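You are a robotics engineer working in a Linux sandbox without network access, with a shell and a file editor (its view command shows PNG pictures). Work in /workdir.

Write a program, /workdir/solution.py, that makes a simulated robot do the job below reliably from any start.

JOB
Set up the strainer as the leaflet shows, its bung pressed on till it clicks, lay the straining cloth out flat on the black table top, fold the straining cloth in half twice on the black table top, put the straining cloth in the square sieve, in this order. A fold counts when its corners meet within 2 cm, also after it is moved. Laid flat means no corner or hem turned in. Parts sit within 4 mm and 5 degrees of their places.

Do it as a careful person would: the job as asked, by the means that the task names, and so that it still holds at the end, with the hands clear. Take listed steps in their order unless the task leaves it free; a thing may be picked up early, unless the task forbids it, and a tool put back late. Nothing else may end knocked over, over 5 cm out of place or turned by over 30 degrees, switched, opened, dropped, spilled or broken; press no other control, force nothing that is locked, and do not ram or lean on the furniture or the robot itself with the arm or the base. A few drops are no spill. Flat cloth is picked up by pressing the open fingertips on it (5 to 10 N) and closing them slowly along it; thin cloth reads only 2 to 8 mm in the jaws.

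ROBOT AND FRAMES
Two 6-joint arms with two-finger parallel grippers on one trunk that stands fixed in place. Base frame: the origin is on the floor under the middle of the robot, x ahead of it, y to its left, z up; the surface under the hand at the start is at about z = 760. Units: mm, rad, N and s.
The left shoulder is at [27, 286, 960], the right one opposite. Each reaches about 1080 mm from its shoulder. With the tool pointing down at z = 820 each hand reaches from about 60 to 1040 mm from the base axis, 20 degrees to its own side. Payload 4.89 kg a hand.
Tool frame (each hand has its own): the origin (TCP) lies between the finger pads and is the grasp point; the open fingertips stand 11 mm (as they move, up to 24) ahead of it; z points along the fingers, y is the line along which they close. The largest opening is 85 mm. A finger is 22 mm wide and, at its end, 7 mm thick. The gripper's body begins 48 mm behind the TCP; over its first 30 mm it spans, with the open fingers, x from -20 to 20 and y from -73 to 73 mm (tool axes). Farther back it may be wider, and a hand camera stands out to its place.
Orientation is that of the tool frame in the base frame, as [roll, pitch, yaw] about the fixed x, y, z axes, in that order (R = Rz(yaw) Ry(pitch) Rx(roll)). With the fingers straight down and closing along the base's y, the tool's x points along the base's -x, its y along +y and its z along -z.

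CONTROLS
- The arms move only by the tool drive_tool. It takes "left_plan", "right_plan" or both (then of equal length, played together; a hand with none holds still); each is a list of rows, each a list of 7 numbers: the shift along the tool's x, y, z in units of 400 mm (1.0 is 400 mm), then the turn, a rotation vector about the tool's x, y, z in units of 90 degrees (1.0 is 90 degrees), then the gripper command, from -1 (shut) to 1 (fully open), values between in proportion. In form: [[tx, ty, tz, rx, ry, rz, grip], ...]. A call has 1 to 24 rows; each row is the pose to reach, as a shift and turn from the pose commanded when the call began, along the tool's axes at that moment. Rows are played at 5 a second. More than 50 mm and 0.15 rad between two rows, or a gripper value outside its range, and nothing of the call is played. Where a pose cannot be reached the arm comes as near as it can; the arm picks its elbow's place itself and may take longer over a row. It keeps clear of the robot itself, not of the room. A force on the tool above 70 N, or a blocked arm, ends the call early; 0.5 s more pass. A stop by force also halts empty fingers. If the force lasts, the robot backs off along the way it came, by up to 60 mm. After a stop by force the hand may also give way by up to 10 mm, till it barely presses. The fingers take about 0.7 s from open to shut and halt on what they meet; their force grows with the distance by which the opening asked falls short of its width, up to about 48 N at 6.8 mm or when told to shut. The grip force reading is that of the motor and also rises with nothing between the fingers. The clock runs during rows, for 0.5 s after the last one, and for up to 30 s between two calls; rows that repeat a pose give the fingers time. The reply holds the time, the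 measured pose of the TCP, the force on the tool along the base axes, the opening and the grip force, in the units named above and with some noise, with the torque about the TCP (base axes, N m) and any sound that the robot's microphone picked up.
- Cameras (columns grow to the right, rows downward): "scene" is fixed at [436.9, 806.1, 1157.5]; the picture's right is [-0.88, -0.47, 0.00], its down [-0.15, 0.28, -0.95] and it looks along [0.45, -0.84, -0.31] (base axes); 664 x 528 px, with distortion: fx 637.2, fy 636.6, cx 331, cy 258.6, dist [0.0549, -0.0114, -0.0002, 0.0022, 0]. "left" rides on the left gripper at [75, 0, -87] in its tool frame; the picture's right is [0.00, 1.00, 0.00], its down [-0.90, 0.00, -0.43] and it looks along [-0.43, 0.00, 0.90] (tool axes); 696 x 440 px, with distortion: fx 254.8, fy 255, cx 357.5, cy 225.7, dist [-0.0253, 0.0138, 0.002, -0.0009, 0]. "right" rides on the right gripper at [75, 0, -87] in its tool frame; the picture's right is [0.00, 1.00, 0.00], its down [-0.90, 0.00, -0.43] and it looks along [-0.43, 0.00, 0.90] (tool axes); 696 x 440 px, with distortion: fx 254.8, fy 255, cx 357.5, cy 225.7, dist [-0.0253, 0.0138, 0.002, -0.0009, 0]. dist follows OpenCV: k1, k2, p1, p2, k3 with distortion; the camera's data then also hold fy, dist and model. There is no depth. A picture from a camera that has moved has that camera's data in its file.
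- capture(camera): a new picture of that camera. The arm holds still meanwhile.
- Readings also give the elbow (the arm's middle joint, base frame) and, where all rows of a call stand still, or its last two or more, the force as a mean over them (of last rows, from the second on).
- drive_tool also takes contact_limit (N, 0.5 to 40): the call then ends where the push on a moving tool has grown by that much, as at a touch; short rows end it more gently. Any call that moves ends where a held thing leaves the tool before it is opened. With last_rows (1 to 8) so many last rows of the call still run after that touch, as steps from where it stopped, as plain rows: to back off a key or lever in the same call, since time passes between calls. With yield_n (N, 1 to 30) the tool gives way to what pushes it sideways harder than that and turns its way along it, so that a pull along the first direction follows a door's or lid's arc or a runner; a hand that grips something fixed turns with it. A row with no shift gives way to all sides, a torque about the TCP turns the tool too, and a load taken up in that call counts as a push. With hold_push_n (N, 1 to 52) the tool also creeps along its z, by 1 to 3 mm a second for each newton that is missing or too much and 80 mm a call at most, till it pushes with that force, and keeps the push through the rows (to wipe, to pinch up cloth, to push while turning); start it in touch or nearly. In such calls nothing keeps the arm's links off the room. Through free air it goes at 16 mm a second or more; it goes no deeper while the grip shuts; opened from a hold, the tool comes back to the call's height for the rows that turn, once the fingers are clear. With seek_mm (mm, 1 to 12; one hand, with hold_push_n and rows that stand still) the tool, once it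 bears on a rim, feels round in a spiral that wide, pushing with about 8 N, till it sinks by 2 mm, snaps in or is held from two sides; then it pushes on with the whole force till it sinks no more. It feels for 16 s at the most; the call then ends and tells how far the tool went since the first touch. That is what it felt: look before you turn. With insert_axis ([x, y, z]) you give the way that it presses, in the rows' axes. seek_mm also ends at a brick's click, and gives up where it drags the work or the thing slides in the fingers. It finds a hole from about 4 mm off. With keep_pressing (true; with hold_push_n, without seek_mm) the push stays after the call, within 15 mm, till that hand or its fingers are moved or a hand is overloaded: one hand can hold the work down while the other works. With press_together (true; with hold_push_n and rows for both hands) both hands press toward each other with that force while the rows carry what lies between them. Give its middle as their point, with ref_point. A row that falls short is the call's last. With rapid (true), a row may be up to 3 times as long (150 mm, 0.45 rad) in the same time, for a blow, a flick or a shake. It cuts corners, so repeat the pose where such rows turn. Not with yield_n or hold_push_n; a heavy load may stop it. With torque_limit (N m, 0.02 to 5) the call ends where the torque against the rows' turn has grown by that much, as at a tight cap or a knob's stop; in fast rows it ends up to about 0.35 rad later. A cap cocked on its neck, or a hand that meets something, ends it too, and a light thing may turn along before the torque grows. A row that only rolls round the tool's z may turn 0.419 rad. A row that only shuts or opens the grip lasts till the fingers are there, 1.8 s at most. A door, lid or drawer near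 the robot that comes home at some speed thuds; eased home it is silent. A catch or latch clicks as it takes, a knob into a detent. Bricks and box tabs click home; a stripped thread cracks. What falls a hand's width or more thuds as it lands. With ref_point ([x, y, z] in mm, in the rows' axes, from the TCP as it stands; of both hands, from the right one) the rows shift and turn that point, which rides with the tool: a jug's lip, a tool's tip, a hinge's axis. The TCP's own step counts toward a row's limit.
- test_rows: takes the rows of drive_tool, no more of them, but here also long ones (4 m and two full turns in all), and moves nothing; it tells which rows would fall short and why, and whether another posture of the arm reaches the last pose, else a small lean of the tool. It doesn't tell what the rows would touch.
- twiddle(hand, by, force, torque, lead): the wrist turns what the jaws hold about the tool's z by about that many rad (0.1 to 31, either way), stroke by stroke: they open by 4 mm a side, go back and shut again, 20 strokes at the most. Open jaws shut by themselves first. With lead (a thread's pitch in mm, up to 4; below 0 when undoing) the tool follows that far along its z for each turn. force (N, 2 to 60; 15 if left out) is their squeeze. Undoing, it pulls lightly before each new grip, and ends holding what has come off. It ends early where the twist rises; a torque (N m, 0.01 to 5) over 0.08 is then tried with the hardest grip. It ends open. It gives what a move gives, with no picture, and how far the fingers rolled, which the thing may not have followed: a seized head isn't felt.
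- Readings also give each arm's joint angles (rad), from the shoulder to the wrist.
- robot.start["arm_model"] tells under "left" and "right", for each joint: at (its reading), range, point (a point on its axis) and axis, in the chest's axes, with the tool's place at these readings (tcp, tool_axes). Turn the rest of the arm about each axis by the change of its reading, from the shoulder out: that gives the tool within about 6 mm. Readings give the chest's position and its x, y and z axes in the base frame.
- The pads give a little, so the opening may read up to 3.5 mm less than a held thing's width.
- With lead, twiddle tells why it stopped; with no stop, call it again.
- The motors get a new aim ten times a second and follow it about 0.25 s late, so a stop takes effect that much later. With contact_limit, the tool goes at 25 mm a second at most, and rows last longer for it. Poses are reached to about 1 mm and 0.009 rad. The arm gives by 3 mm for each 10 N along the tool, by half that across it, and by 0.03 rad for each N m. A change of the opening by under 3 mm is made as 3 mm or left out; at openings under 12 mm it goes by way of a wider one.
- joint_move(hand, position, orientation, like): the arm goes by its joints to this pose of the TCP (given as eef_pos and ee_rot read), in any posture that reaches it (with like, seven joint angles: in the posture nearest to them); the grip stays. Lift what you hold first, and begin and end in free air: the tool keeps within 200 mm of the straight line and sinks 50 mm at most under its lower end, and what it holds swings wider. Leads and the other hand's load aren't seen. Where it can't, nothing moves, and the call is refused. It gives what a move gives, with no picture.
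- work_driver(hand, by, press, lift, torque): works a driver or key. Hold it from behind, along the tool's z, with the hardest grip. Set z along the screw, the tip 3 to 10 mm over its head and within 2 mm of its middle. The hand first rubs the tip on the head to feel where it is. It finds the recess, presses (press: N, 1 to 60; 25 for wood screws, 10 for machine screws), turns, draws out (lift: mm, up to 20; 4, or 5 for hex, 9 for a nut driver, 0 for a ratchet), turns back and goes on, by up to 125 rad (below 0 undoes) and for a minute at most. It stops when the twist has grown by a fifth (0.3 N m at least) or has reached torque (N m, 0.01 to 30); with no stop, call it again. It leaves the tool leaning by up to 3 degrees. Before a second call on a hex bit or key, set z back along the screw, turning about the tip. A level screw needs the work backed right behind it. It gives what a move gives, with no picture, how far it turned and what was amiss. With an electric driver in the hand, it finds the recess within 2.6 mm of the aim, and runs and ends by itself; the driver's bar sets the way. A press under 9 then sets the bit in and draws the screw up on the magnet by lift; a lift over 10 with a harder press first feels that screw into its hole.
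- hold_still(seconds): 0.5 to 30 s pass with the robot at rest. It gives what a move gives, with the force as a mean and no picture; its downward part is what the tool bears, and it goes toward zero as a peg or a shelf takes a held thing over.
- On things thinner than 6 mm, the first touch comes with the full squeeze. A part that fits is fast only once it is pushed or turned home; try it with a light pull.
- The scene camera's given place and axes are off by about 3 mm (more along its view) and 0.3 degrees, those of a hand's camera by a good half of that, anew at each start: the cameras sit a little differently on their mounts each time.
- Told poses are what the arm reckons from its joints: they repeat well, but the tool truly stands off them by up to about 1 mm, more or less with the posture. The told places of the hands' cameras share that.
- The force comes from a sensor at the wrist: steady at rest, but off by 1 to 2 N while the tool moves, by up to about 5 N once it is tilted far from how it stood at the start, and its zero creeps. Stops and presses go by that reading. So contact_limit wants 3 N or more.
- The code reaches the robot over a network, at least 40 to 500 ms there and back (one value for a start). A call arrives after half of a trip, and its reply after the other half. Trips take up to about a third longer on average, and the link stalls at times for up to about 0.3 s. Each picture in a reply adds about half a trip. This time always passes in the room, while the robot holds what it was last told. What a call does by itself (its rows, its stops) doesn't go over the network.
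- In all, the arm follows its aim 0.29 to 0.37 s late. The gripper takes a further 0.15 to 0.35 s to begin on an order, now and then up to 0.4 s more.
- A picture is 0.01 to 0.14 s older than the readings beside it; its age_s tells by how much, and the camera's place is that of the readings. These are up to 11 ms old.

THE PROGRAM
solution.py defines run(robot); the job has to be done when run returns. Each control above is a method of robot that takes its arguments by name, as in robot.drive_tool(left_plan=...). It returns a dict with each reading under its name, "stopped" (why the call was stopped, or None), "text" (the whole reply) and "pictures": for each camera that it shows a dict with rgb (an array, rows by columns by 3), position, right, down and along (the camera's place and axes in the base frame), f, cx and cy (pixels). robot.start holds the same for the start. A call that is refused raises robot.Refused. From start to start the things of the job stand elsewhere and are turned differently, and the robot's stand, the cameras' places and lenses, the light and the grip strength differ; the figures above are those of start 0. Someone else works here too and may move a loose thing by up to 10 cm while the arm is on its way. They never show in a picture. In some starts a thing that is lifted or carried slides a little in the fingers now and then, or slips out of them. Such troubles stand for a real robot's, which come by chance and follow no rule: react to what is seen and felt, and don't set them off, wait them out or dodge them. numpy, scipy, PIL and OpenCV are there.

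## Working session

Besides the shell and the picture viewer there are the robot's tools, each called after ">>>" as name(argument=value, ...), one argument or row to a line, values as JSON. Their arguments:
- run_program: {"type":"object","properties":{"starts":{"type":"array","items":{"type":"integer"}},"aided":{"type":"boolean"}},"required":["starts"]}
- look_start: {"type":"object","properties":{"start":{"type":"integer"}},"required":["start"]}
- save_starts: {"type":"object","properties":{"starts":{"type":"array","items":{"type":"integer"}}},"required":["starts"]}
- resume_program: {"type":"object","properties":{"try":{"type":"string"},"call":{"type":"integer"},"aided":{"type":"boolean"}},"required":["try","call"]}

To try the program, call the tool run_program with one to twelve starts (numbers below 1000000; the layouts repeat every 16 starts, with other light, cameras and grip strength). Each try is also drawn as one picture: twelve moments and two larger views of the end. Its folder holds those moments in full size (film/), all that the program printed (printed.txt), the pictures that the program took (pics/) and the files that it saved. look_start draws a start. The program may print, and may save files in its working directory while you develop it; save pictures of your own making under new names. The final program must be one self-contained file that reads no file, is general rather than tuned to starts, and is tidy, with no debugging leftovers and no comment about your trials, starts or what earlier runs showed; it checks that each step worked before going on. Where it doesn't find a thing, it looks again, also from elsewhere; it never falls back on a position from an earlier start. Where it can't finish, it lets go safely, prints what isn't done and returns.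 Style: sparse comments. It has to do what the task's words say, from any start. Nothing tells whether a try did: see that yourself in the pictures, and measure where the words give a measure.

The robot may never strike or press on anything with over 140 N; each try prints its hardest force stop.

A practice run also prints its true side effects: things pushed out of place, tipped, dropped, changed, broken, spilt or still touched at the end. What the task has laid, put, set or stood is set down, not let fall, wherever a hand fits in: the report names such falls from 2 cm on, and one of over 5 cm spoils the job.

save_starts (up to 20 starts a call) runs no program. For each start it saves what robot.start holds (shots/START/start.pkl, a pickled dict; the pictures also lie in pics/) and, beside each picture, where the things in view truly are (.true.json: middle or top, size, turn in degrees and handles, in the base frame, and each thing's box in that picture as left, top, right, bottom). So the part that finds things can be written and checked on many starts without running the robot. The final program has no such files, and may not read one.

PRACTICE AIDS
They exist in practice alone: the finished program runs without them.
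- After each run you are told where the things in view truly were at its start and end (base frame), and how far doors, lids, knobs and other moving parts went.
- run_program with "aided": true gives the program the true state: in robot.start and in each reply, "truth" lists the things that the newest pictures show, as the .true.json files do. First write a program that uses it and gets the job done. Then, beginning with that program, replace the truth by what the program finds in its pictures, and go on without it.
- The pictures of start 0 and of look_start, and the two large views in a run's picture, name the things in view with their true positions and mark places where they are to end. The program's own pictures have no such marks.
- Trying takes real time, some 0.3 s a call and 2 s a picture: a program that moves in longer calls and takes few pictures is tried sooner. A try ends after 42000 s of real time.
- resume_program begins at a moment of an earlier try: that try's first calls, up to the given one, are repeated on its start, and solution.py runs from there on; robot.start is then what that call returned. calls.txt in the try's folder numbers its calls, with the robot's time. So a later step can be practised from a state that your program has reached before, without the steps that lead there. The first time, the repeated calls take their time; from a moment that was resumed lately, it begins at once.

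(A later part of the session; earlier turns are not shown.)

```bash
cd /workdir; sed -n 1,420p dev/h_cloth.py
```

```text
# ---------------------------------------------------------------- the cloth

def on_tips(tip, R, opening=0.0):
    """The tool's position with the lowest edge of its fingertips at the height of tip, about that point."""
    return tip - R[:, 2] * tip_length(opening) + UP * (11 * abs(R[2, 0]) + (8 + opening / 2) * abs(R[2, 1]))


def slanted(inward, slant, roll=0.0):
    """Fingers that point down and inward, one of them under the other."""
    return turn(np.cross(inward, UP) * slant) @ down(bearing(inward) - np.pi / 2) @ turn(UP * roll)


def on_lower_tip(tip, R, opening):
    """The tool's position with the lower finger's lowest edge at tip."""
    return tip + R[:, 1] * np.sign(R[2, 1]) * (opening / 2 + 8) - R[:, 2] * tip_length(opening) + UP * 11 * abs(R[2, 0])


@dataclass
class Spot:
    """Where to pinch. The fingers close across the ridge, and the one on the side of still stays in place."""

    place: np.ndarray
    ridge: np.ndarray
    opening: float
    hem: np.ndarray = None
    still: np.ndarray = None
    cost: float = 0.0
    slant: np.ndarray = (0.0, 0.0, 0.0)
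    hand: str = None
    stroke: np.ndarray = (0.0, 0.0, 0.0)
    flips: tuple = (0, np.pi)


@dataclass
class Runway:
    """Where the cloth's middle is to lie, the direction in which it is drawn there, and the hands' last lean."""

    score: float
    centre: np.ndarray
    way: np.ndarray
    lean: float


class Job(Strainer):
    """Spreads the cloth, folds it twice and lays it in the sieve."""

    def __init__(self, robot):
        super().__init__(robot)
        self.setbacks = self.near_misses = self.stalls = 0
        self.smoothed = self.widest = self.allowance = 0.0
        self.held, self.brushed = [], False
        self.spots, self.stills = {}, {}
        self.crease, self.folded, self.near_sieve = np.zeros(3), False, False
        self.rng = np.random.default_rng(0)
        self.cloth = np.array([600.0, 50.0, TABLE])

    # ------------------------------------------------------------ looking

    def outline_in(self, views):
        zones = [self.table.zone(v, ("board",)) for v in views]
        outline = Outline.find(views, zones, [cloth_mask(v, zone) for v, zone in zip(views, zones)], self.cloth)
        if outline is not None:
            self.cloth = at(outline.middle, TABLE)
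            self.table.mark("cloth", outline.points, CLOTH_HEAP)
        return outline

    def see_cloth(self):
        """The cloth's outline from above, through both hands' cameras."""
        arms = self.arms
        for attempt in range(4):
            aim = self.cloth
            poses = {h: arms.eye_pose(h, aim + [0, s * 115, 0], 0.0, 440, 95) for h, s in zip(HANDS, (1, -1))}
            poses = {h: pose or arms.home(h) for h, pose in poses.items()}
            arms.move_all({h: arms.route(h, *pose, 85.0) for h, pose in poses.items()})
            _S["tag"] = "see"
            outline = self.outline_in([arms.look(h) for h in HANDS])
            if outline is None:
                self.cloth = np.array([600.0, 50.0, TABLE])
                self.outline_in(self.overview(self.rng.uniform(-40, 40)))
            elif not outline.cut.any() or norm(self.cloth - aim) < 30 or attempt == 3:
                return outline
        raise Mishap("the cloth can't be seen on the table")

    # ------------------------------------------------------------ moves

    def ground(self, q):
        board = morph(self.table.things["board"][0], cv2.MORPH_DILATE, 8)
        return TABLE + RAIL_HEIGHT * float(self.table.grid.value(board, q)[0])

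    def obstacles(self):
        """The heights of all that a hand near the table must keep clear of."""
        heights = self.table.heights(("cloth",), 6)
        return heights - 20 * (heights <= TABLE)

    def poses_over(self, hand, spot, heights):
        arms, points, narrow = self.arms, gripper_points(spot.opening), gripper_points(20)
        place = spot.place + UP * (self.ground(spot.place) - TABLE)
        for flip, lean in itertools.product(spot.flips, (0, 0.15, 0.3, -0.15, -0.3)):
            R = turn(spot.slant) @ down(bearing(spot.ridge) + flip, lean)
            p = on_tips(place, R, spot.opening)
            end = on_tips(place + spot.stroke + self.shift(spot, R, spot.opening), R, 20)
            if all(arms.slack(hand, q, R) > 0 and arms.clearance(q, R, skin, heights) > -1 for q, skin in ((p, points), (end, narrow))):
                strain = abs(wrap(heading_of(R) - arms.azimuth(hand, p, R))) + 3 * abs(lean) + norm((p - arms.base[hand])[:2]) / 50
                yield hand, p, R, spot, spot.cost + strain + 5 * (spot.hand == OTHER[hand])

    def reach_for(self, *plans, orders=None, within=()):
        """Brings the hands over the cloth by the first plan that works. A plan gives each hand some spots to choose from."""
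        arms = self.arms
        heights = self.table.heights(("cloth", "board", *within), 8)
        for plan in plans:
            options = [option for order in orders or itertools.permutations(HANDS, len(plan)) for option in itertools.product(*(
                [pose for spot in spots for pose in self.poses_over(hand, spot, heights)] for hand, spots in zip(order, plan)))]
            crossed = [max(sum(p[1] * (1 if hand == "right" else -1) for hand, p, *_ in option), 0) * (len(plan) - 1) for option in options]
            costs = [sum(cost for *_, cost in option) + over / 10 + self.rng.normal() * self.setbacks for option, over in zip(options, crossed)]
            for option in (options[k] for k in np.argsort(costs)[:300]):
                poses = {hand: (p, R) for hand, p, R, *_ in option}
                if len(poses) == 1:
                    arms.give_way(OTHER[option[0][0]], option[0][1])
                if arms.gap({hand: (p + self.shift(spot, R, spot.opening), R) for hand, p, R, spot, _ in option}) < ARM_GAP:
                    continue
                ways = {hand: arms.route(hand, p + UP * 60, R, spot.opening) for hand, p, R, spot, _ in option}
                if arms.reaches({hand: way + [(poses[hand][0] + UP * 10,)] for hand, way in ways.items()}):
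                    log("plan", [k for k, q in enumerate(plans) if q is plan], [(hand, spot.place[:2].round(), spot.cost) for hand, _, _, spot, _ in option])
                    arms.move_all(ways)
                    self.spots = {hand: spot for hand, _, _, spot, _ in option}
                    self.stills = {hand: R.T @ self.shift(spot, R, 1) for hand, _, R, spot, _ in option}
                    return poses
        raise Mishap("no way to reach the cloth")

    @staticmethod
    def shift(spot, R, closed):
        """How the hand moves while the fingers close by so much."""
        return np.zeros(3) if spot.still is None else R[:, 1] * np.sign(R[:, 1] @ spot.still) * closed / 2

    def touch(self, poses):
        self.arms.move_all({h: [(p + UP * 14, R)] for h, (p, R) in poses.items()}, 25.0)
        self.arms.move_all({h: [(p - UP * 8, R)] for h, (p, R) in poses.items()}, 4.0, contact_limit=4)

    def press(self, openings, force, **options):
        """Runs each hand's fingers through some openings while their tips bear on the cloth."""
        arms, paths = self.arms, {}
        for hand, steps in openings.items():
            p, R = arms.pos(hand), arms.rot(hand)
            closed = steps[0] - np.r_[steps[0], steps[:-1]]
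            # Rows that don't move would each wait for the fingers.
            paths[hand] = [(p + R @ self.stills[hand] * closed[k] + R[:, 0] * 0.3 * (k % 2) * (k < len(steps) - 2), R, opening)
                           for k, opening in enumerate(steps)]
        arms.play(paths, hold_push_n=force, **options)

    def pinch(self, poses):
        arms = self.arms
        self.touch(poses)
        for _ in range(4):
            first = {h: min(self.spots[h].opening, round(arms.width(h) + 2)) for h in poses}
            closing = [85] * 4 + list(np.arange(max(first.values()) - 4, 12.5, -4)) + [0] * 5
            with suppress(Slipped):
                self.press({h: np.minimum(closing, first[h] * (first[h] > 12)) for h in poses}, 7)
                arms.move_all({h: [(arms.pos(h) + UP * 10,)] for h in poses})
                break
        log("pinched", [(h, arms.width(h)) for h in poses])
        if min(arms.width(h) for h in poses) < PLEAT:
            self.unpinch(poses)
            raise Mishap("the fingers didn't get hold of the cloth")

    def clamp(self, hand, openings):
        arms = self.arms
        p, R = arms.pos(hand), arms.rot(hand)
        arms.play({hand: [(p + R[:, 0] * 0.3 * (k % 2 == 0), R, opening) for k, opening in enumerate(openings)]})

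    def check_hold(self, hands):
        if not all(self.arms.holds(h) for h in hands):
            raise Slipped("the cloth isn't in the fingers")

    def unpinch(self, hands):
        """Sets a pinch down and opens it along the table, which takes its pleat out."""
        arms = self.arms
        widest = {h: min(max(self.spots[h].opening, 40) + 4, 85) for h in hands}
        opening = np.arange(13, max(widest.values()), 4.0)
        with suppress(Slipped):
            arms.move_all({h: [(on_tips(at(arms.tip(h), TABLE - 12), arms.rot(h)),)] for h in hands}, 4.0, contact_limit=4)
            self.press({h: np.minimum([0] * 3 + list(opening) + [85] * 3, widest[h]) for h in hands}, 4)
        if min(arms.width(h) for h in hands) < 40:
            arms.play({h: [(arms.pos(h), arms.rot(h), widest[h])] * 3 for h in hands})
        arms.move_all({h: [(arms.pos(h) + UP * 70,)] for h in hands}, 15.0)

    def runways(self, size, lead_in, yaws, near=(520.0, 30.0), leans=(0.0,), spacing=18):
        """Places for laying down a rectangle, the best first."""
        table, grid = self.table, self.table.grid
        free = table.room(("cloth",)).astype(np.float32)
        tall = table.heights(("cloth", "board"), 10) > TABLE
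        unsafe = tall | ~table.top & (grid.xy[..., 0] > table.edge + 20)
        cost = 0.05 * np.linalg.norm(grid.xy - near, axis=2)
        half = norm(size) / 2 + max(lead_in, 50) + grid.step
        window = Grid((-half, -half), (half, half), grid.step)

        def share(mask, ahead, yaw, length, width):
            kernel = window.polygon(square(toward(yaw) * ahead, yaw, length, width))
            return cv2.filter2D(mask.astype(np.float32), -1, kernel / kernel.sum())

        found = []
        for k, yaw in enumerate(yaws):
            body = window.polygon(square((0, 0), yaw, *size)).astype(np.uint8)
            score = np.minimum(cv2.erode(free, body), 45) - 600 * share(free == 0, 0, yaw, *size) - cost - 2 * k
            score -= 60 * share(unsafe, -(size[0] + lead_in) / 2, yaw, lead_in, size[1])
            score -= 200 * share(tall, size[0] / 2 - 20, yaw, 90, size[1] + 40) + 900 * share(tall, 0, yaw, *size)
            for lean in leans:
                wrists = square(toward(yaw) * (size[0] / 2 - 14 + 266 * np.sin(lean)), yaw, 0, size[1] - (50 if lean else 20))
                room = np.min([np.linalg.norm(grid.xy + w - base[:2], axis=2) for w in wrists[1:3] for base in self.arms.base.values()], 0)
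                total = score - 3 * np.maximum(BODY_CLEAR + 12 - room, 0) - 70 * (leans[0] - lean)
                for _ in range(6):
                    cell = np.unravel_index(np.argmax(total), grid.shape)
                    found.append(Runway(total[cell], at(grid.place(cell), TABLE), toward(yaw), lean))
                    total[np.linalg.norm(grid.xy - grid.place(cell), axis=2) < spacing] = -np.inf
        return sorted(found, key=lambda runway: -runway.score)

    def apart(self, tips, uprights, lean=0.0):
        """Poses on these fingertips, leaning away from each other by so much."""
        poses = {}
        for hand in HANDS:
            R = turn(np.cross(UP, unit(at(tips[hand] - tips[OTHER[hand]], 0))) * lean) @ uprights[hand]
            poses[hand] = on_tips(tips[hand], R), R
        return poses

    def spaced(self, stages):
        """Waypoints through stages of (fingertips, rotations), with the least lean that keeps the arms apart."""
        for lean in np.arange(0, 0.65, 0.1):
            poses = [self.apart(*stage, lean) for stage in stages]
            if min(self.arms.gap(pose) for pose in poses) > ARM_GAP:
                break
        return {hand: [pose[hand] for pose in poses] for hand in HANDS}

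    def hang_pair(self, start, way, most):
        """Lifts the cloth to hang from both hands at start, taut and across the way. Returns their grips."""
        arms = self.arms
        span = norm(arms.tip("left") - arms.tip("right")) - 8
        middle = (arms.tip("left") + arms.tip("right")) / 2
        line = unit(at(arms.tip("left") - arms.tip("right"), 0))
        across = np.cross(UP, way) * np.sign(np.cross(UP, way)[1])
        swing = wrap(bearing(across) - bearing(line))
        swings = {}
        for h, s in zip(HANDS, (1, -1)):
            now, there = arms.azimuth(h, arms.pos(h), arms.rot(h)), arms.azimuth(h, start + s * across * 100, down())
            twist = wrap(heading_of(arms.rot(h)) - now) + wrap(now - there)
            swings[h] = np.clip(twist + swing + wrap(bearing(-s * line) - bearing(self.spots[h].hem)), -2.6, 2.6) - twist

        def stage(carried, lifted, turned, span):
            centre = at(middle + (start - middle) * carried, middle[2] + (start[2] - middle[2]) * lifted)
            return ({h: centre + s * turn(UP * swing * turned) @ line * span / 2 for h, s in zip(HANDS, (1, -1))},
                    {h: down(heading_of(arms.rot(h)) + swings[h] * turned) for h in HANDS})

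        early = np.interp(middle[0] - start[0], [100, 250], [0, 0.4])
        shares = (early, 0.6, 0), (0.5, 0.8, 0.25), (0.7, 1, 0.5), (0.85, 1, 0.75), (1, 1, 1)
        taut = stage(1, 1, 1, max(most, span + 20))
        ways = self.spaced([stage(*share, span) for share in shares] + [taut])
        arms.move_all({h: way[:-1] for h, way in ways.items()}, 20.0)
        self.check_hold(HANDS)
        if not arms.move_all({h: way[-1:] for h, way in ways.items()}, 3.0, contact_limit=3.5) and most > CLOTH_SIDE:
            raise Slipped("the cloth doesn't come taut between the hands")
        span = norm(arms.tip("left") - arms.tip("right")) - 6
        log("span", span)
        peek(self, "hang")
        return {h: (s * across * span / 2, taut[1][h]) for h, s in zip(HANDS, (1, -1))}

    @staticmethod
    def swing(hang):
        """Stages (behind its end, height) of a lay that swings the cloth back first, so that no hem is tucked under."""
        back, top = 0.73 * hang + 98, 1.1 * hang + 21
        return [(0.46 * hang + 36, top), (back, top), (back, top), (back - 105, top - 85),
                (0.45 * hang - 30, 0.75 * hang - 68), (0.15 * hang + 12, 0.2 * hang), (0, 5)]

    @staticmethod
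    def over_edge(hang, edge):
        """Stages of a lay that draws the cloth in over the table's edge, which lies so far behind its end."""
        return [(edge - 170, hang + 26), (edge + 45, hang + 26), (edge + 45, hang - 80), (edge - 150, 95), (55, 42), (0, 5)]

    def lay(self, grips, runways, lead, stages, first_lean, rapid=True):
        """Lays the hanging cloth on the best runway along which the hands stay clear of things. They end so far beyond its middle."""
        arms, heights = self.arms, self.obstacles()
        points = {h: np.vstack([gripper_points(0), gripper_points(46) - self.stills[h] * 46]) for h in HANDS}
        for scale, runway in sorted(itertools.product((1, 0.85, 0.7), runways), key=lambda o: -o[1].score - 250 * o[0]):
            end, steps = runway.centre + runway.way * lead, stages(runway)
            spin = turn(UP * wrap(bearing(runway.way) - bearing(runways[0].way)))
            leans = np.interp(range(len(steps)), [2, len(steps) - 1], [first_lean, runway.lean])
            ways = self.spaced([({h: end - runway.way * behind + UP * height + spin @ offset * scale for h, (offset, _) in grips.items()},
                                 {h: turn(np.cross(UP, runway.way) * lean) @ spin @ R for h, (_, R) in grips.items()})
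                                for (behind, height), lean in zip(steps, leans)])
            if all(arms.slack(h, p - R @ self.stills[h] * 46, R) > -6 for h, (*_, (p, R)) in ways.items()) and all(
                    arms.clearance(p, R, points[h], heights) > 0 for h, path in arms.rows(ways, 25.0, 1).items() for p, R, _ in path[::-1]):
                break
        else:
            raise Mishap("no room to lay the cloth down")
        log("lay", end[:2].round(), runway.way[:2], scale, round(runways[0].score - runway.score), runway.lean)
        self.cloth, self.crease = runway.centre, runway.way
        arms.move_all({hand: way[:1] for hand, way in ways.items()}, 20.0)
        arms.rest(1.0)
        self.check_hold(HANDS)
        if rapid:
            arms.play(arms.rows({hand: way[1:-1] for hand, way in ways.items()}, 149.0, 0.44), rapid=True)
        else:
            arms.move_all({hand: way[1:-1] for hand, way in ways.items()}, 16.0)
        arms.move_all({hand: way[-1:] for hand, way in ways.items()}, 12.0)
        self.check_hold(HANDS)

    def draw_out(self, hand):
        """Draws the cloth out long from one hand, which brings a corner out at its far end."""
        arms = self.arms
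        arms.move(OTHER[hand], at(arms.pos(OTHER[hand]), max(arms.pos(OTHER[hand])[2], TABLE + 150)), opening=50.0)
        arms.park(OTHER[hand])
        side = 1 if hand == "left" else -1
        runway = self.runways((440, 200), 110, side * np.radians([120, 140, 100, 160, 80, 60]))[0]
        self.cloth, way = runway.centre, runway.way
        end, path = self.cloth + way * 170, []
        for behind, height, lean in ((490, 430, 0.8), (360, 350, 0.8), (32, 26, 0), (0, 6, 0)):
            R = turn(np.cross(UP, way) * lean) @ down(bearing(-way))
            path.append((on_tips(end - way * behind + UP * height, R), R))
        arms.move(hand, at((2 * arms.pos(hand) + path[0][0]) / 3, max(arms.pos(hand)[2], TABLE + 280)), step=25.0)
        arms.move_all({hand: path[:1]}, 25.0)
        self.check_hold([hand])
        arms.move_all({hand: path[1:]}, 18.0)
        self.unpinch([hand])

    def put_cloth_down(self):
        arms = self.arms
        hands = [h for h in HANDS if arms.holds(h)]
        if len(hands) == 1:
            self.draw_out(hands[0])
        elif hands:
            middle = (arms.tip("left") + arms.tip("right")) / 2
            offsets = {h: at(arms.tip(h) - middle, 0) for h in hands}
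            self.cloth = self.runways(2 * np.abs(offsets["left"][:2]) + 160, 10, [0.0], middle[:2])[0].centre
            arms.move_all({h: [(at(arms.pos(h) + self.cloth - middle, arms.pos(h)[2]),),
                               (on_tips(self.cloth + offsets[h] + UP * 20, arms.rot(h)),)] for h in hands}, 20.0)
            self.unpinch(hands)

    def recover(self):
        if self.sieve is not None:
            self.setbacks += 1
            try:
                self.arms.rest()
                self.put_cloth_down()
            except Mishap as mishap:
                print("while setting the cloth down:", mishap)
        super().recover()

    # ------------------------------------------------------------ spreading

    def corner_spots(self, corner, held, hand, shallow):
        """Pinches at a corner with their ridge along one of its hems, where the cloth folds most readily.

        A shallow pinch takes only the layer that juts out farthest."""
        hem, side = corner.hems[held], corner.hems[1 - held]
        deep = np.interp(corner.quality, [0.1, 0.4], [5, 0]) + min(self.setbacks, 2) * 3
        tip = at(corner.tip, TABLE)
        if shallow:
            return [Spot(tip + hem * 30 + side * 1, side, 36, hem, hem, hand=hand)]
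        return [Spot(tip + hem * (25 + deep) + side * (14 + deep), side, 36 + deep, hem, hem, hand=hand),
                Spot(tip + hem * (20 + deep) + side * (25 + deep), hem, 38 + deep, hem, cost=4, hand=hand)]

    def hem_spots(self, corner, hem):
        """Pinches at a corner and near the end of a stretch of the outline that begins there."""
        middle, d = fit_line(hem[-22:-4])
        side = np.array([-d[1], d[0]]) * np.sign(cross(hem[12] - hem[0], corner.inward))
        first = at(corner.tip, TABLE) + corner.inward * 30
        second = at(middle + d * max(0, 150 - norm(middle - corner.tip)) + side * 22, TABLE)
        line = unit(second - first)
        return [[Spot(first, line, 38, line)], [Spot(second, -line, 38, -line)]]

    def lay_sheet(self, inward):
        """Lays out what both hands have pinched, drawing it toward the robot or away from it."""
        yaws = np.pi * inward + np.radians([0, 8, -8, 16, -16, 25, -25])
        near = (520.0 if inward else self.table.edge + 230, 30.0)
        runways = self.runways((CLOTH_SIDE, CLOTH_SIDE), 80 if inward else 150, yaws, near)
        best, lead, hang = runways[0], CLOTH_SIDE / 2 - 14, CLOTH_SIDE - 18

        def stages(runway):
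            return self.swing(hang) if inward else self.over_edge(hang, lead + (runway.centre[0] - self.table.edge) / runway.way[0])

        behind, height = stages(best)[0]
        grips = self.hang_pair(best.centre + best.way * (lead - behind) + UP * height, best.way, 420)
        hang += np.clip(0.4 * (205 - 2 * norm(grips["left"][0])), 0, 50)
        self.lay(grips, runways, lead, stages, 0.3 if inward else 0.5, inward)
        tips = [self.arms.tip(h) for h in HANDS]
        self.held, self.brushed = [tip + unit(tip - other) * 30 for tip, other in (tips, tips[::-1])], not inward
        self.unpinch(HANDS)

    def lift_off(self):
        self.arms.move_all({h: [(self.arms.pos(h) + UP * 12,), (self.arms.pos(h) + UP * 50, None, 20.0)] for h in HANDS}, 10.0)

    def smooth(self, corners):
        """Strokes opposite corners apart with the fingertips."""
        arms = self.arms
        for a, b in ((corners[0], corners[2]), (corners[1], corners[3])):
            d = at(unit(b - a), 0)
            pull = np.clip((CLOTH_SIDE * np.sqrt(2) - norm(b - a)) / 2 + 4, 6, 18)
            poses = self.reach_for([[Spot(at(q, TABLE) + e * depth, d, 0.0, cost=depth / 8, stroke=-e * pull) for depth in (32, 55, 80)]
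                                    for q, e in ((a, d), (b, -d))])
            self.touch(poses)
            outward = {h: unit(at(arms.pos(h) - arms.pos(OTHER[h]), 0)) for h in HANDS}
            arms.play({h: [(arms.pos(h) + outward[h] * x, arms.rot(h), 0.0) for x in np.r_[0, 0, np.arange(0, pull + 1, 3)]]
                       for h in HANDS}, hold_push_n=4)
            self.lift_off()

    def turn_out(self, corner, opposite, depth):
        """One hand pins the cloth. The other sweeps just over it, turns back a tip folded in so deep, and pats its crease."""
        arms = self.arms
        d = at(unit(corner - opposite), 0)
        start = Spot(at(corner, TABLE) - d * (2 * depth + 26), np.cross(UP, d), 0.0, stroke=d * (depth + 31))
        pins = [Spot(at(opposite, TABLE) + d * x, ridge, 0.0) for x in (60, 120) for ridge in (d, start.ridge)]
        self.touch(self.reach_for([[start], pins]))
        hand = next(h for h in HANDS if self.spots[h] is start)
        p, pin = arms.pos(hand), arms.pos(OTHER[hand]) - UP * 1.2
        stops = [(p + d * x + UP * z,) for x, z in ((0, 2.5), (depth + 31, 2.5), (depth + 31, -1.5), (depth + 31, -1.5))]
        arms.move_all({hand: stops, OTHER[hand]: [(pin,)] * len(stops)}, 5.0)
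        self.lift_off()

    def best_pair(self, outline, corners):
        """The two corners most likely to be the ends of one hem, anticlockwise, and how likely that is.
```

```bash
cd /workdir; sed -n 420,840p dev/h_cloth.py
```

```text
        A hem from which the cloth can be drawn over the table's edge is preferred, for that brushes out what is tucked under."""
        def merit(a, b):
            arc, sag = outline.between(a, b)
            shape = np.interp(norm(a.tip - b.tip), [120, 220, 325, 350], [0, 1, 1, 0]) * np.interp(sag, [14, 60], [1, 0.3])
            return shape * np.interp(arc, [180, 275, 298, 335, 380], [0.2, 0.35, 1, 1, 0.4]) * (a.quality + 0.06) * (b.quality + 0.06)

        def preference(pair):
            return merit(*pair) * np.interp(unit(pair[1].tip - pair[0].tip)[1], [-0.6, -0.3], [0.3, 1])

        pair = max(((a, b) for a, b in itertools.permutations(corners, 2) if outline.steps(a, b) > 0), key=preference, default=None)
        return pair, merit(*pair) if pair else 0.0

    def spread(self, outline):
        """One round of work on a cloth that isn't flat yet. Rounds that gain nothing make the next ones try other ways."""
        corners, blunt, _ = outline.quad()
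        shortest, area = side_lengths(corners).min(), outline.area / CLOTH_SIDE ** 2
        if shortest > max(272, self.smoothed + 4) and area > 0.86 and blunt.max() < 10.5:
            self.smoothed = shortest
            log("ACT smooth")
            return self.smooth(corners)
        k = int(np.argmax(blunt))
        if self.brushed and shortest > 295 and 8 < blunt[k] < 22 and corners[k, 0] < self.cloth[0]:
            self.brushed, self.allowance = False, 2.0
            log("ACT sweep")
            return self.turn_out(corners[k], corners[k - 2], blunt[k])
        found = outline.corners()
        if not found:
            raise Mishap("no corner of the cloth shows")
        if not self.widest - 0.2 < area < self.widest + 0.05:
            self.widest, self.stalls = area, 0
        elif not self.setbacks:
            self.widest, self.stalls = max(self.widest, area), self.stalls + 1
        doubled = self.stalls > 0 and area < 0.7
        for c in found:
            c.quality *= np.exp(self.rng.normal() * 0.15 * (1 + 3 * self.setbacks + min(self.stalls, 4)))
            if any(norm(c.tip - q[:2]) < 45 for q in self.held):
                c.quality *= 0.3 if doubled else 1 if self.stalls else 2
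        self.smoothed, self.allowance, self.brushed = 0.0, 0.0, False

        pair, merit = self.best_pair(outline, found)
        corner, hem = max(((c, outline.hem(c, s)) for c in found for s in (1, -1)),
                          key=lambda o: o[0].quality * min(norm(o[1][-1] - o[0].tip), 240))
        log("corners", [(c.tip.astype(int).tolist(), round(c.quality, 2)) for c in found], merit, norm(hem[-1] - corner.tip))
        plans = []
        if merit > 0.03:
            shallow = doubled and not self.setbacks
            plans.append([self.corner_spots(c, k, HANDS[1 - k], shallow) for k, c in enumerate(pair)])
        if corner.quality > 0.15 and norm(hem[-1] - corner.tip) > 110 + 25 * self.setbacks:
            plans.append(self.hem_spots(corner, hem))
        log("ACT", ("pair" if merit > 0.03 else "hem" if plans else "bulge") + f" st{self.stalls}", len(plans))
        corner = max(found, key=lambda c: (c.quality + 0.02) * norm(c.tip - outline.middle))
        plans += [self.hem_spots(corner, outline.to_bulge(corner, self.rng)) for _ in range(3)]
        single = [[Spot(at(c.tip, TABLE) + c.inward * 30, c.inward, 40, cost=-5 * c.quality) for c in found]]
        poses = self.reach_for(*([single] if self.stalls % 5 == 4 else plans + [single]))
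        self.pinch(poses)
        self.held = []
        if len(poses) == 1:
            return self.draw_out(*poses)
        # Drawn toward the side on which its held hem lies, the cloth keeps the same face up.
        left, right = (self.spots[h].place[:2] for h in HANDS)
        self.lay_sheet(bool(cross(left - right, (left + right) / 2 - outline.points.mean(0)) > 0))

    # ------------------------------------------------------------ folding

    def fold_once(self, corners, blunt):
        """Takes the cloth by the middles of two opposite sides, and lays it down doubled. The hands keep their hold."""
        middles, plans = [at((corners[k - 1] + corners[k]) / 2, TABLE) for k in range(4)], []
        for k in sorted(range(4), key=lambda k: middles[k][1] + 6 * blunt[k - 1])[:2]:
            d = unit(middles[k - 2] - middles[k])
            # The right hand's camera faces the middle, which leaves its wrist room for turning the cloth over.
            plans.append([[Spot(middles[k - 2] - d * GRIP_IN, -d, 38, -d)], [Spot(middles[k] + d * GRIP_IN, d, 38, d, flips=(np.pi,))]])
        self.pinch(self.reach_for(*plans, orders=[HANDS]))
        yaws = np.pi + np.radians([0, 10, -10, 20, -20, 30, -30])
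        runways = self.runways((CLOTH_SIDE / 2 + 24, CLOTH_SIDE), 60, yaws, (500.0, 60.0), (0.7, 0.55, 0.4, 0.25), 30)
        lead, stages = CLOTH_SIDE / 4 - 14.5, self.swing(CLOTH_SIDE / 2 - 13)
        heights = self.obstacles()
        for runway in runways:
            runway.score -= self.turning_cost(runway.centre + runway.way * lead, -runway.way, heights)
        runways.sort(key=lambda runway: -runway.score)
        best = runways[0]
        grips = self.hang_pair(best.centre + best.way * (lead - stages[0][0]) + UP * stages[0][1], best.way, CLOTH_SIDE - 20)
        self.lay(grips, runways, lead, lambda runway: stages, 0.1)

    def fits(self, hand, poses, opening, heights):
        return all(self.arms.slack(hand, p, R) > 0 and self.arms.clearance(p, R, gripper_points(opening), heights) > 0 for p, R in poses)

    @staticmethod
    def tracing(held, corner, along, slant, lean):
        """Both hands' waypoints for getting the left one's lower finger under the raised edge, and along it to the corner.

        The right hand leans aside, and the left one enters with its pads parallel to the sloping cloth."""
        inward, raised = np.cross(UP, along), held + turn(UP * bearing(along)) @ RAISED
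        edge = at(raised - inward * GRIP_IN, TABLE + 1.5)
        end = corner - along * 29 + inward * 19 + UP * 1.5
        ways = {h: [] for h in HANDS}
        for tip, roll, top, tilt in ((edge + along * 45 - inward * 30 + UP * 80, 0.4, raised, 0.6),
                                     (edge + along * 8 - inward * 18 + UP * 25, 0.7, raised, 0.6),
                                     (edge + along * 8 - inward * 18, 0.7, raised, 0.6),
                                     (edge + along * 8 + inward * 16, 0.7, raised, 0.6),
                                     ((edge + inward * 16 + end) / 2, 0.2, raised, 0.5),
                                     (end, 0.0, held + along * 4 + inward * 3 + UP * 27, 0.0)):
            R, Q = slanted(inward, slant, roll), turn(-along * tilt) @ down(bearing(-inward), roll=lean + tilt / 6)
            ways["left"].append((on_lower_tip(tip, R, 44), R))
            ways["right"].append((top + inward * 7 * tilt - Q[:, 2] * tip_length(0), Q))
        return ways

    def tracing_slants(self, held, corner, along, heights):
        """The greatest slants, left and right, with which the hands can meet at the doubled cloth's right edge, or None."""
        for lean, slant in itertools.product((0.7, 0.55), (0.8, 0.7, 0.6)):
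            ways = self.tracing(held, corner, along, slant, lean)
            rolled = ways["right"][-1][1] @ turn(UP * np.pi)
            landing = on_tips(held + np.cross(UP, along) * (CLOTH_SIDE - 2 * GRIP_IN) - along * 30 + UP * 32, rolled), rolled
            if (self.fits("left", ways["left"][2:], 44, heights) and self.fits("right", ways["right"][-3:] + [landing], 0, heights)
                    and self.arms.least_gap({h: way[2:] for h, way in ways.items()}) > 10):
                return slant, lean
        return None

    def page_turn(self, tips, middle, along, first, Q, heights):
        """Waypoints that take the fingertips over to the other side of the middle and draw them off, and the left hand's last slant.

        That slant is 0 where there is no room. The right hand, which stands at Q, rolls round its fingers."""
        inward = np.cross(UP, along)
        stages = [(0.12, 42, 0.4, 0), (0.35, 88, 1.15, 0), (0.57, 104, 1.8, 0), (0.8, 76, 2.45, 0), (0.96, 32, 2.95, 0),
                  (1, 6, np.pi, 0), (1, 19, np.pi, 18), (1, 32, np.pi, 30), (1, 95, np.pi, 30)]
        for last in (0.8, 0.6, 0.4, 0.25):
            ways = {h: [] for h in HANDS}
            for share, height, angle, off in stages:
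                turned = slanted(inward, np.clip(np.pi / 2 - angle, -last, first)), turn(-Q[:, 2] * angle) @ Q
                for hand, R, shift in zip(HANDS, turned, (inward * off, along * (5 * np.sin(angle) - 6 * share - off))):
                    tip = at(tips[hand], TABLE + height) + inward * share * (2 * (middle - tips[hand]) @ inward - 2)
                    ways[hand].append((on_tips(tip + shift, R), R))
            if all(self.fits(h, ways[h][4:], 18, heights) for h in HANDS):
                return ways, last
        return ways, 0.0

    def turning_cost(self, middle, along, heights):
        """How awkward the second fold would be with the middle of the first one there."""
        inward = np.cross(UP, along)
        held = middle - inward * (CLOTH_SIDE / 2 - GRIP_IN)
        slants = self.tracing_slants(held, held + along * HEM_OUT - inward * GRIP_IN, along, heights)
        if slants is None:
            return 400
        tips = {"left": held + along * (HEM_OUT - 29), "right": held}
        _, last = self.page_turn(tips, middle, along, slants[0], down(bearing(-inward), roll=slants[1]), heights)
        return 150 * (0.8 - slants[0]) + 70 * (0.7 - slants[1]) + 40 * (0.8 - last) + 300 * (not last)

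    def release_crease(self, hand):
        """Opens the hand that has laid the first fold down, and draws it off."""
        arms = self.arms
        with suppress(Slipped):
            self.clamp(hand, (14, 26, 26))
        back = arms.pos(hand) + self.crease * 27
        arms.move_all({hand: [(back + UP * 12,), (back + UP * 85, down(heading_of(arms.rot(hand))), 44.0)]}, 12.0)

    def doubled_outline(self, view):
        """The doubled cloth's corners, anticlockwise from the free one on the right, and how blunt they are."""
        outline = self.outline_in([view])
        if outline is None:
            raise Mishap("the cloth can't be seen on the table")
        corners, blunt, _ = outline.quad()
        first = int(np.argmax(corners @ (np.cross(UP, self.crease) - self.crease)[:2]))
        return [at(corner, TABLE) for corner in np.roll(corners, -first, 0)], np.roll(blunt, -first)

    def free_corners(self):
        """The doubled cloth's free corners, right and left, or None if the fold is amiss."""
        along, inward = -self.crease, np.cross(self.crease, UP)
        _S["tag"] = "half"
        (right, left, crease_end, _), blunt = self.doubled_outline(self.arms.inspect("left", self.cloth, 0.0, 420, 75))
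        offset = right - at(self.arms.tip("right"), TABLE) - along * HEM_OUT + inward * GRIP_IN
        log("half", right.round(), left.round(), crease_end.round(), blunt.round(), offset.round(), norm(left - right), norm(left - crease_end))
        if (abs(norm(left - right) - CLOTH_SIDE) < 16 and -12 < norm(left - crease_end) - CLOTH_SIDE / 2 < 14
                and blunt[:2].max() < 12 and norm(offset) < 20):
            return right, left
        return None

    def shut_on(self, tip):
        """Shuts the slanted left hand while its lower finger stays at tip."""
        arms = self.arms
        R, steps = arms.rot("left"), np.r_[np.linspace(arms.width("left"), 16, 5), 8, 3, 3, 3]
        arms.play({"left": [(on_lower_tip(tip, R, before) + R[:, 0] * 0.3 * (k % 2) * (k < 6), R, opening * (opening > 12))
                            for k, (before, opening) in enumerate(zip(steps, steps[1:]))]})

    def grip_corner(self, right, left):
        """The right hand raises the crease's end, and the left one takes the corner. Returns the free corners if it holds both layers."""
        arms, along, inward = self.arms, -self.crease, np.cross(self.crease, UP)
        held = at(arms.tip("right"), TABLE)
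        slant, lean = self.tracing_slants(held, right, along, self.obstacles()) or (0.6, 0.55)
        log("slants", slant, lean)
        Q = down(bearing(-inward), roll=lean)
        raised = held + turn(UP * bearing(along)) @ RAISED
        arms.move_all({"right": [(on_tips(held + along * 2 + UP * 12, Q), Q), (raised - Q[:, 2] * tip_length(0),)]}, 8.0)
        self.check_hold(["right"])
        (near, far, *_), _ = self.doubled_outline(arms.look("left"))
        corner = far + unit(near - far) * norm(left - right)
        log("STATE raised", (corner - right).round(), (far - left).round(), state(self))
        ways = self.tracing(held, corner, along, slant, lean)
        arms.move("left", at(held + along * 170 + inward * 60, TABLE + 190), slanted(inward, 0), 44.0, step=30.0)
        arms.move_all({"left": ways["left"][:1]}, 30.0)
        arms.move_all({h: way[:3] for h, way in ways.items()}, 12.0)
        arms.move_all({h: way[3:] for h, way in ways.items()}, 6.0)
        end = corner - along * 29 + inward * 19 + UP * 1.5
        self.shut_on(end)
        arms.move("left", arms.pos("left") + UP * 14, step=7.0)
        self.check_hold(["right"])
        _S["tag"] = "grip"
        view = arms.look("left")
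        below = view.sample(view.grey, np.array([end - along * x + inward * y for x in (14, 20) for y in (0, 5)]))
        log("STATE shut", below, np.percentile(view.grey, 90), state(self))
        if arms.width("left") > TWO_LAYERS and np.median(below) < 0.35 * np.percentile(view.grey, 90):
            return corner, far
        self.withdraw()
        return None

    def turn_over(self, right, left):
        """Carries the held half over the other one, like a page, and lets go."""
        arms, inward = self.arms, unit(left - right)
        ways, _ = self.page_turn({h: arms.tip(h) for h in HANDS}, (left + right) / 2, np.cross(inward, UP),
                                 np.arccos(-arms.rot("left")[2, 2]), arms.rot("right"), self.obstacles())
        arms.move_all({h: way[:-3] for h, way in ways.items()}, 10.0)
        log("STATE down", _, state(self))
        self.check_hold(HANDS)
        with suppress(Slipped):
            arms.play({h: [(arms.pos(h), arms.rot(h), opening) for opening in (14, 18, 18)] for h in HANDS})
        arms.move_all({h: way[-3:] for h, way in ways.items()}, 7.0)
        log("STATE off", state(self))
        self.cloth, self.crease = self.cloth + inward * CLOTH_SIDE / 4, -inward

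    def fold_twice(self, corners, blunt):
        self.fold_once(corners, blunt)
        log("STATE fold1", state(self))
        self.release_crease("left")
        for _ in range(3):
            free = self.free_corners()
            if free is None:
                break
            free = self.grip_corner(*free)
            if free is not None:
                self.turn_over(*free)
                self.folded = True
                return
        self.release_crease("right")

    # ------------------------------------------------------------ into the sieve

    def sieve_floor(self):
        return self.sieve[:3] - UP * (SIEVE_HEIGHT - SIEVE_WALL)

    def mark_heads(self):
        self.table.mark("heads", square(self.pan, self.pan[2], BAR_LENGTH + 4, 2 * NOTCHES[2] + HEAD_WIDTH + 4), PAN_HEIGHT)

    def check_sieve(self):
        """Follows a shift of the whole strainer, and seats the sieve anew if it has been unseated."""
        before, pose = self.sieve, self.measure_sieve("left", self.sieve)
        if norm(pose[:3] - before[:3]) > 1.5 or norm(pose[4:6]) > 0.025:
            self.set_pan(self.pan + np.r_[pose[:2] - before[:2], wrap(pose[3] - before[3], np.pi / 2)])
            self.recheck_covered_pan()
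            self.table.things.pop("heads")
            self.sieve, self.sighting = None, pose
            self.persist("the sieve", self.fit_sieve_step, 8)
            self.mark_heads()

    def scoop(self, place, inward):
        """A fresh fold stands off the table as a roll. A slanted finger goes under it, and the jaws shut on its faces.

        The fold is then raised and the fingers slide further in, for the inner layer would drop out of a shallow grip."""
        arms, ridge = self.arms, np.cross(inward, UP)
        poses = self.reach_for(*([[Spot(place + inward * 2, ridge, 36, slant=ridge * slant)]] for slant in (0.9, 0.75, 0.6)), orders=[["left"]])
        self.touch(poses)
        arms.move("left", arms.pos("left") + UP * 0.8 + inward * (30 + 3 * self.setbacks), step=4.0)
        self.shut_on(arms.pos("left") - on_lower_tip(np.zeros(3), arms.rot("left"), 36))
        log("STATE scooped", state(self))
        for _ in range(2):
            if not arms.holds("left"):
                break
            along = arms.rot("left")[:, 2]
            with suppress(Slipped):
                arms.move("left", arms.pos("left") + UP * 17 + inward * 4, step=6.0)
            with suppress(Slipped):
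                self.clamp("left", (14, 26, 26))
            arms.move("left", arms.pos("left") - along * 17 / along[2], None, 26.0, step=5.0)
            self.clamp("left", (18, 13, 0, 0))
            log("STATE deeper", state(self, "left"))
            if arms.width("left") > FOUR_LAYERS:
                return
        self.withdraw()
        raise Mishap("the fingers didn't get hold of all layers")

    def withdraw(self):
        """Draws the slanted fingers off a fold, which sinks down behind them."""
        arms = self.arms
        along = arms.rot("left")[:, 2]
        with suppress(Slipped):
            self.clamp("left", (14, 18, 18))
        arms.move("left", arms.pos("left") - along * 36 - unit(at(along, 0)) * 4, None, 18.0, step=6.0)
        arms.move("left", arms.pos("left") + UP * 70, step=12.0)

    def way_into_sieve(self, heading):
        """A direction, near the heading, and poses that draw the hanging cloth in over the rim so that it trails out flat."""
        arms, options = self.arms, []
        heights = self.table.heights(("cloth", *STRAINER), 25)
        points = np.vstack([gripper_points(30), box_corners((-80, 0, 80), (-25, 25), (170,))])
        stages = [(-180, 220, 0), (-180, 135, 0), (-115, 125, 0), (-75, 98, 0), (-45, 45, 0.25), (-5, 18, 0.45), (59, 9, 0.45)]
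        for way in (toward(self.sieve[3] + k * np.pi / 2) for k in range(4)):
            swing, path = wrap(bearing(way) - heading), []
            for along, height, slant in stages:
                R = turn(np.cross(UP, way) * slant) @ down(heading_of(arms.rot("left")) + swing)
                path.append((on_tips(self.sieve_floor() + way * along + UP * height, R), R))
            slack = min(arms.slack("left", *pose) for pose in path)
            clear = min(arms.clearance(*pose, points, heights) for pose in path[:2])
            options.append((min(slack, 50) + min(clear, 0) - 10 * abs(swing), way, path))
        return max(options, key=lambda option: option[0])[1:]

    def put_in_sieve(self, corners):
        k = self.crease_side(corners)
        along = at(unit(corners[k] - corners[k - 1]), 0)
        inward = np.cross(UP, along)
        self.arms.park("right")
        self.scoop(at((corners[k - 1] + corners[k]) / 2, TABLE) + along * (0, 10, -10)[self.setbacks % 3], inward)
        peek(self, "scooped")
        self.carry_in(inward)

    def carry_in(self, inward):
        arms = self.arms
        self.near_sieve = True
        way, path = self.way_into_sieve(bearing(-inward))
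        upright = down(heading_of(arms.rot("left")))
        arms.move("left", on_tips(arms.tip("left") + inward * 85 + UP * 165, upright), upright, step=12.0)
        peek(self, "lifted")
        arms.move_all({"left": [(at(arms.pos("left"), path[0][0][2]),), path[0]]}, 22.0)
        arms.rest(1.0)
        self.check_hold(["left"])
        peek(self, "over")
        arms.move_all({"left": path[1:]}, 10.0)
        self.check_hold(["left"])
        peek(self, "laid")
        self.crease = way
        self.withdraw()

    def outline_in_sieve(self):
        """The outline of whatever cloth shows within the sieve's rim, or None."""
        _S["tag"] = "sieve"
        view = self.arms.inspect("left", self.sieve[:3], bearing(self.sieve[:3] - self.arms.base["left"]), 290, 75)
        rim = np.c_[square(self.sieve, self.sieve[3], SIEVE_SIDE - 4), np.full(4, self.sieve[2])]
        zone = cv2.fillConvexPoly(np.zeros_like(view.clear), view.project(rim).astype(np.int32), 1) > 0
        pale = morph((view.tint(1) < 0.1) & (view.grey > 0.4 * np.percentile(view.grey[zone], 95)), cv2.MORPH_OPEN, 2)
        return Outline.find([view], [zone], [pale], self.sieve, self.sieve_floor()[2] + 6)

    def take_from_sieve(self, outline):
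        offset = (outline.points.mean(0) - self.sieve[:2]) @ turn(UP * self.sieve[3])[:2, :2]
        spot = self.sieve_floor() + turn(UP * self.sieve[3]) @ at(np.clip(offset, -50, 50), 0)
        self.pinch(self.reach_for([[Spot(spot, toward(self.sieve[3]), 56)]], orders=[["left"]], within=STRAINER))
        self.arms.move("left", self.arms.pos("left") + UP * 330, step=20.0)
        self.put_cloth_down()

    # ------------------------------------------------------------ judging

    def is_flat(self, outline):
        """Whether the outline is the cloth's full square. Each near miss makes the test a little less strict."""
        corners, blunt, stray = outline.quad()
        lack, leeway = CLOTH_SIDE - side_lengths(corners).min(), min(self.near_misses, 2)
        flat = (lack < 8 + leeway and blunt.max() < 7 + leeway + self.allowance and stray < 11
                and abs(outline.area / CLOTH_SIDE ** 2 - 1.015) < 0.04 and outline.cut.mean() < 0.15)
        self.near_misses += lack < 18 and not flat
        return flat

    def is_folded(self, outline):
        """Whether the outline has the size that two folds give. A layer that juts out makes it larger."""
        corners, blunt, stray = outline.quad()
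        k = self.crease_side(corners)
        excess, blunt = np.roll(side_lengths(corners), 1 - k) - CLOTH_SIDE / 2, np.roll(blunt, 1 - k)
        box = np.array(cv2.minAreaRect(outline.points.astype(np.float32))[1]) - CLOTH_SIDE / 2
        shadows = outline.shadows(corners - np.outer(np.roll([1, 1, 0, 0], k - 1), self.crease[:2] * 25))
        log("box", box.round(1), excess.round(1), blunt.round(1), round(stray, 1), shadows)
        return (box.max() < 17 and box.sum() < 25 and -15 < excess.min() and excess.max() < 16 and shadows < 300
                and blunt[:2].max() < 18 and blunt[2:].max() < 12 and stray < 13 and outline.cut.mean() < 0.08)

    def crease_side(self, corners):
        """The last fold runs from corner k - 1 to corner k."""
        return max(range(4), key=lambda k: (corners[k - 1] + corners[k]) @ self.crease[:2])

    def cloth_step(self):
        if self.near_sieve:
            outline = self.outline_in_sieve()
            if outline is not None:
                log("in sieve", side_lengths(outline.quad()[0]).round(), outline.area / (CLOTH_SIDE / 2) ** 2, outline.cut.mean(), outline.quad()[1:])
                if self.folded and self.is_folded(outline):
                    return True
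                self.folded = False
                self.take_from_sieve(outline)
            self.near_sieve = False
        outline = self.see_cloth()
        corners, blunt, stray = outline.quad()
        log("quad", corners.round().tolist(), side_lengths(corners).round(), blunt.round(), round(stray, 1), round(outline.area / CLOTH_SIDE ** 2, 3), outline.cut.mean())
        if self.setbacks < 4 and self.is_flat(outline):
            log("ACT fold")
            self.smoothed, self.widest, self.held = 0.0, 0.0, []
            self.fold_twice(corners, blunt)
            self.check_sieve()
        elif self.folded and self.setbacks < 4 and self.is_folded(outline):
            log("ACT transfer")
            self.put_in_sieve(corners)
        else:
            self.folded = False
            self.spread(outline)
        self.setbacks = 0
        return False

    def do_cloth(self):
        self.mark_heads()
        if "cloth" in self.table.things:
            self.cloth = at(self.table.grid.xy[self.table.things["cloth"][0]].mean(0), TABLE)
        self.persist("the cloth", self.cloth_step, CLOTH_ROUNDS)
```

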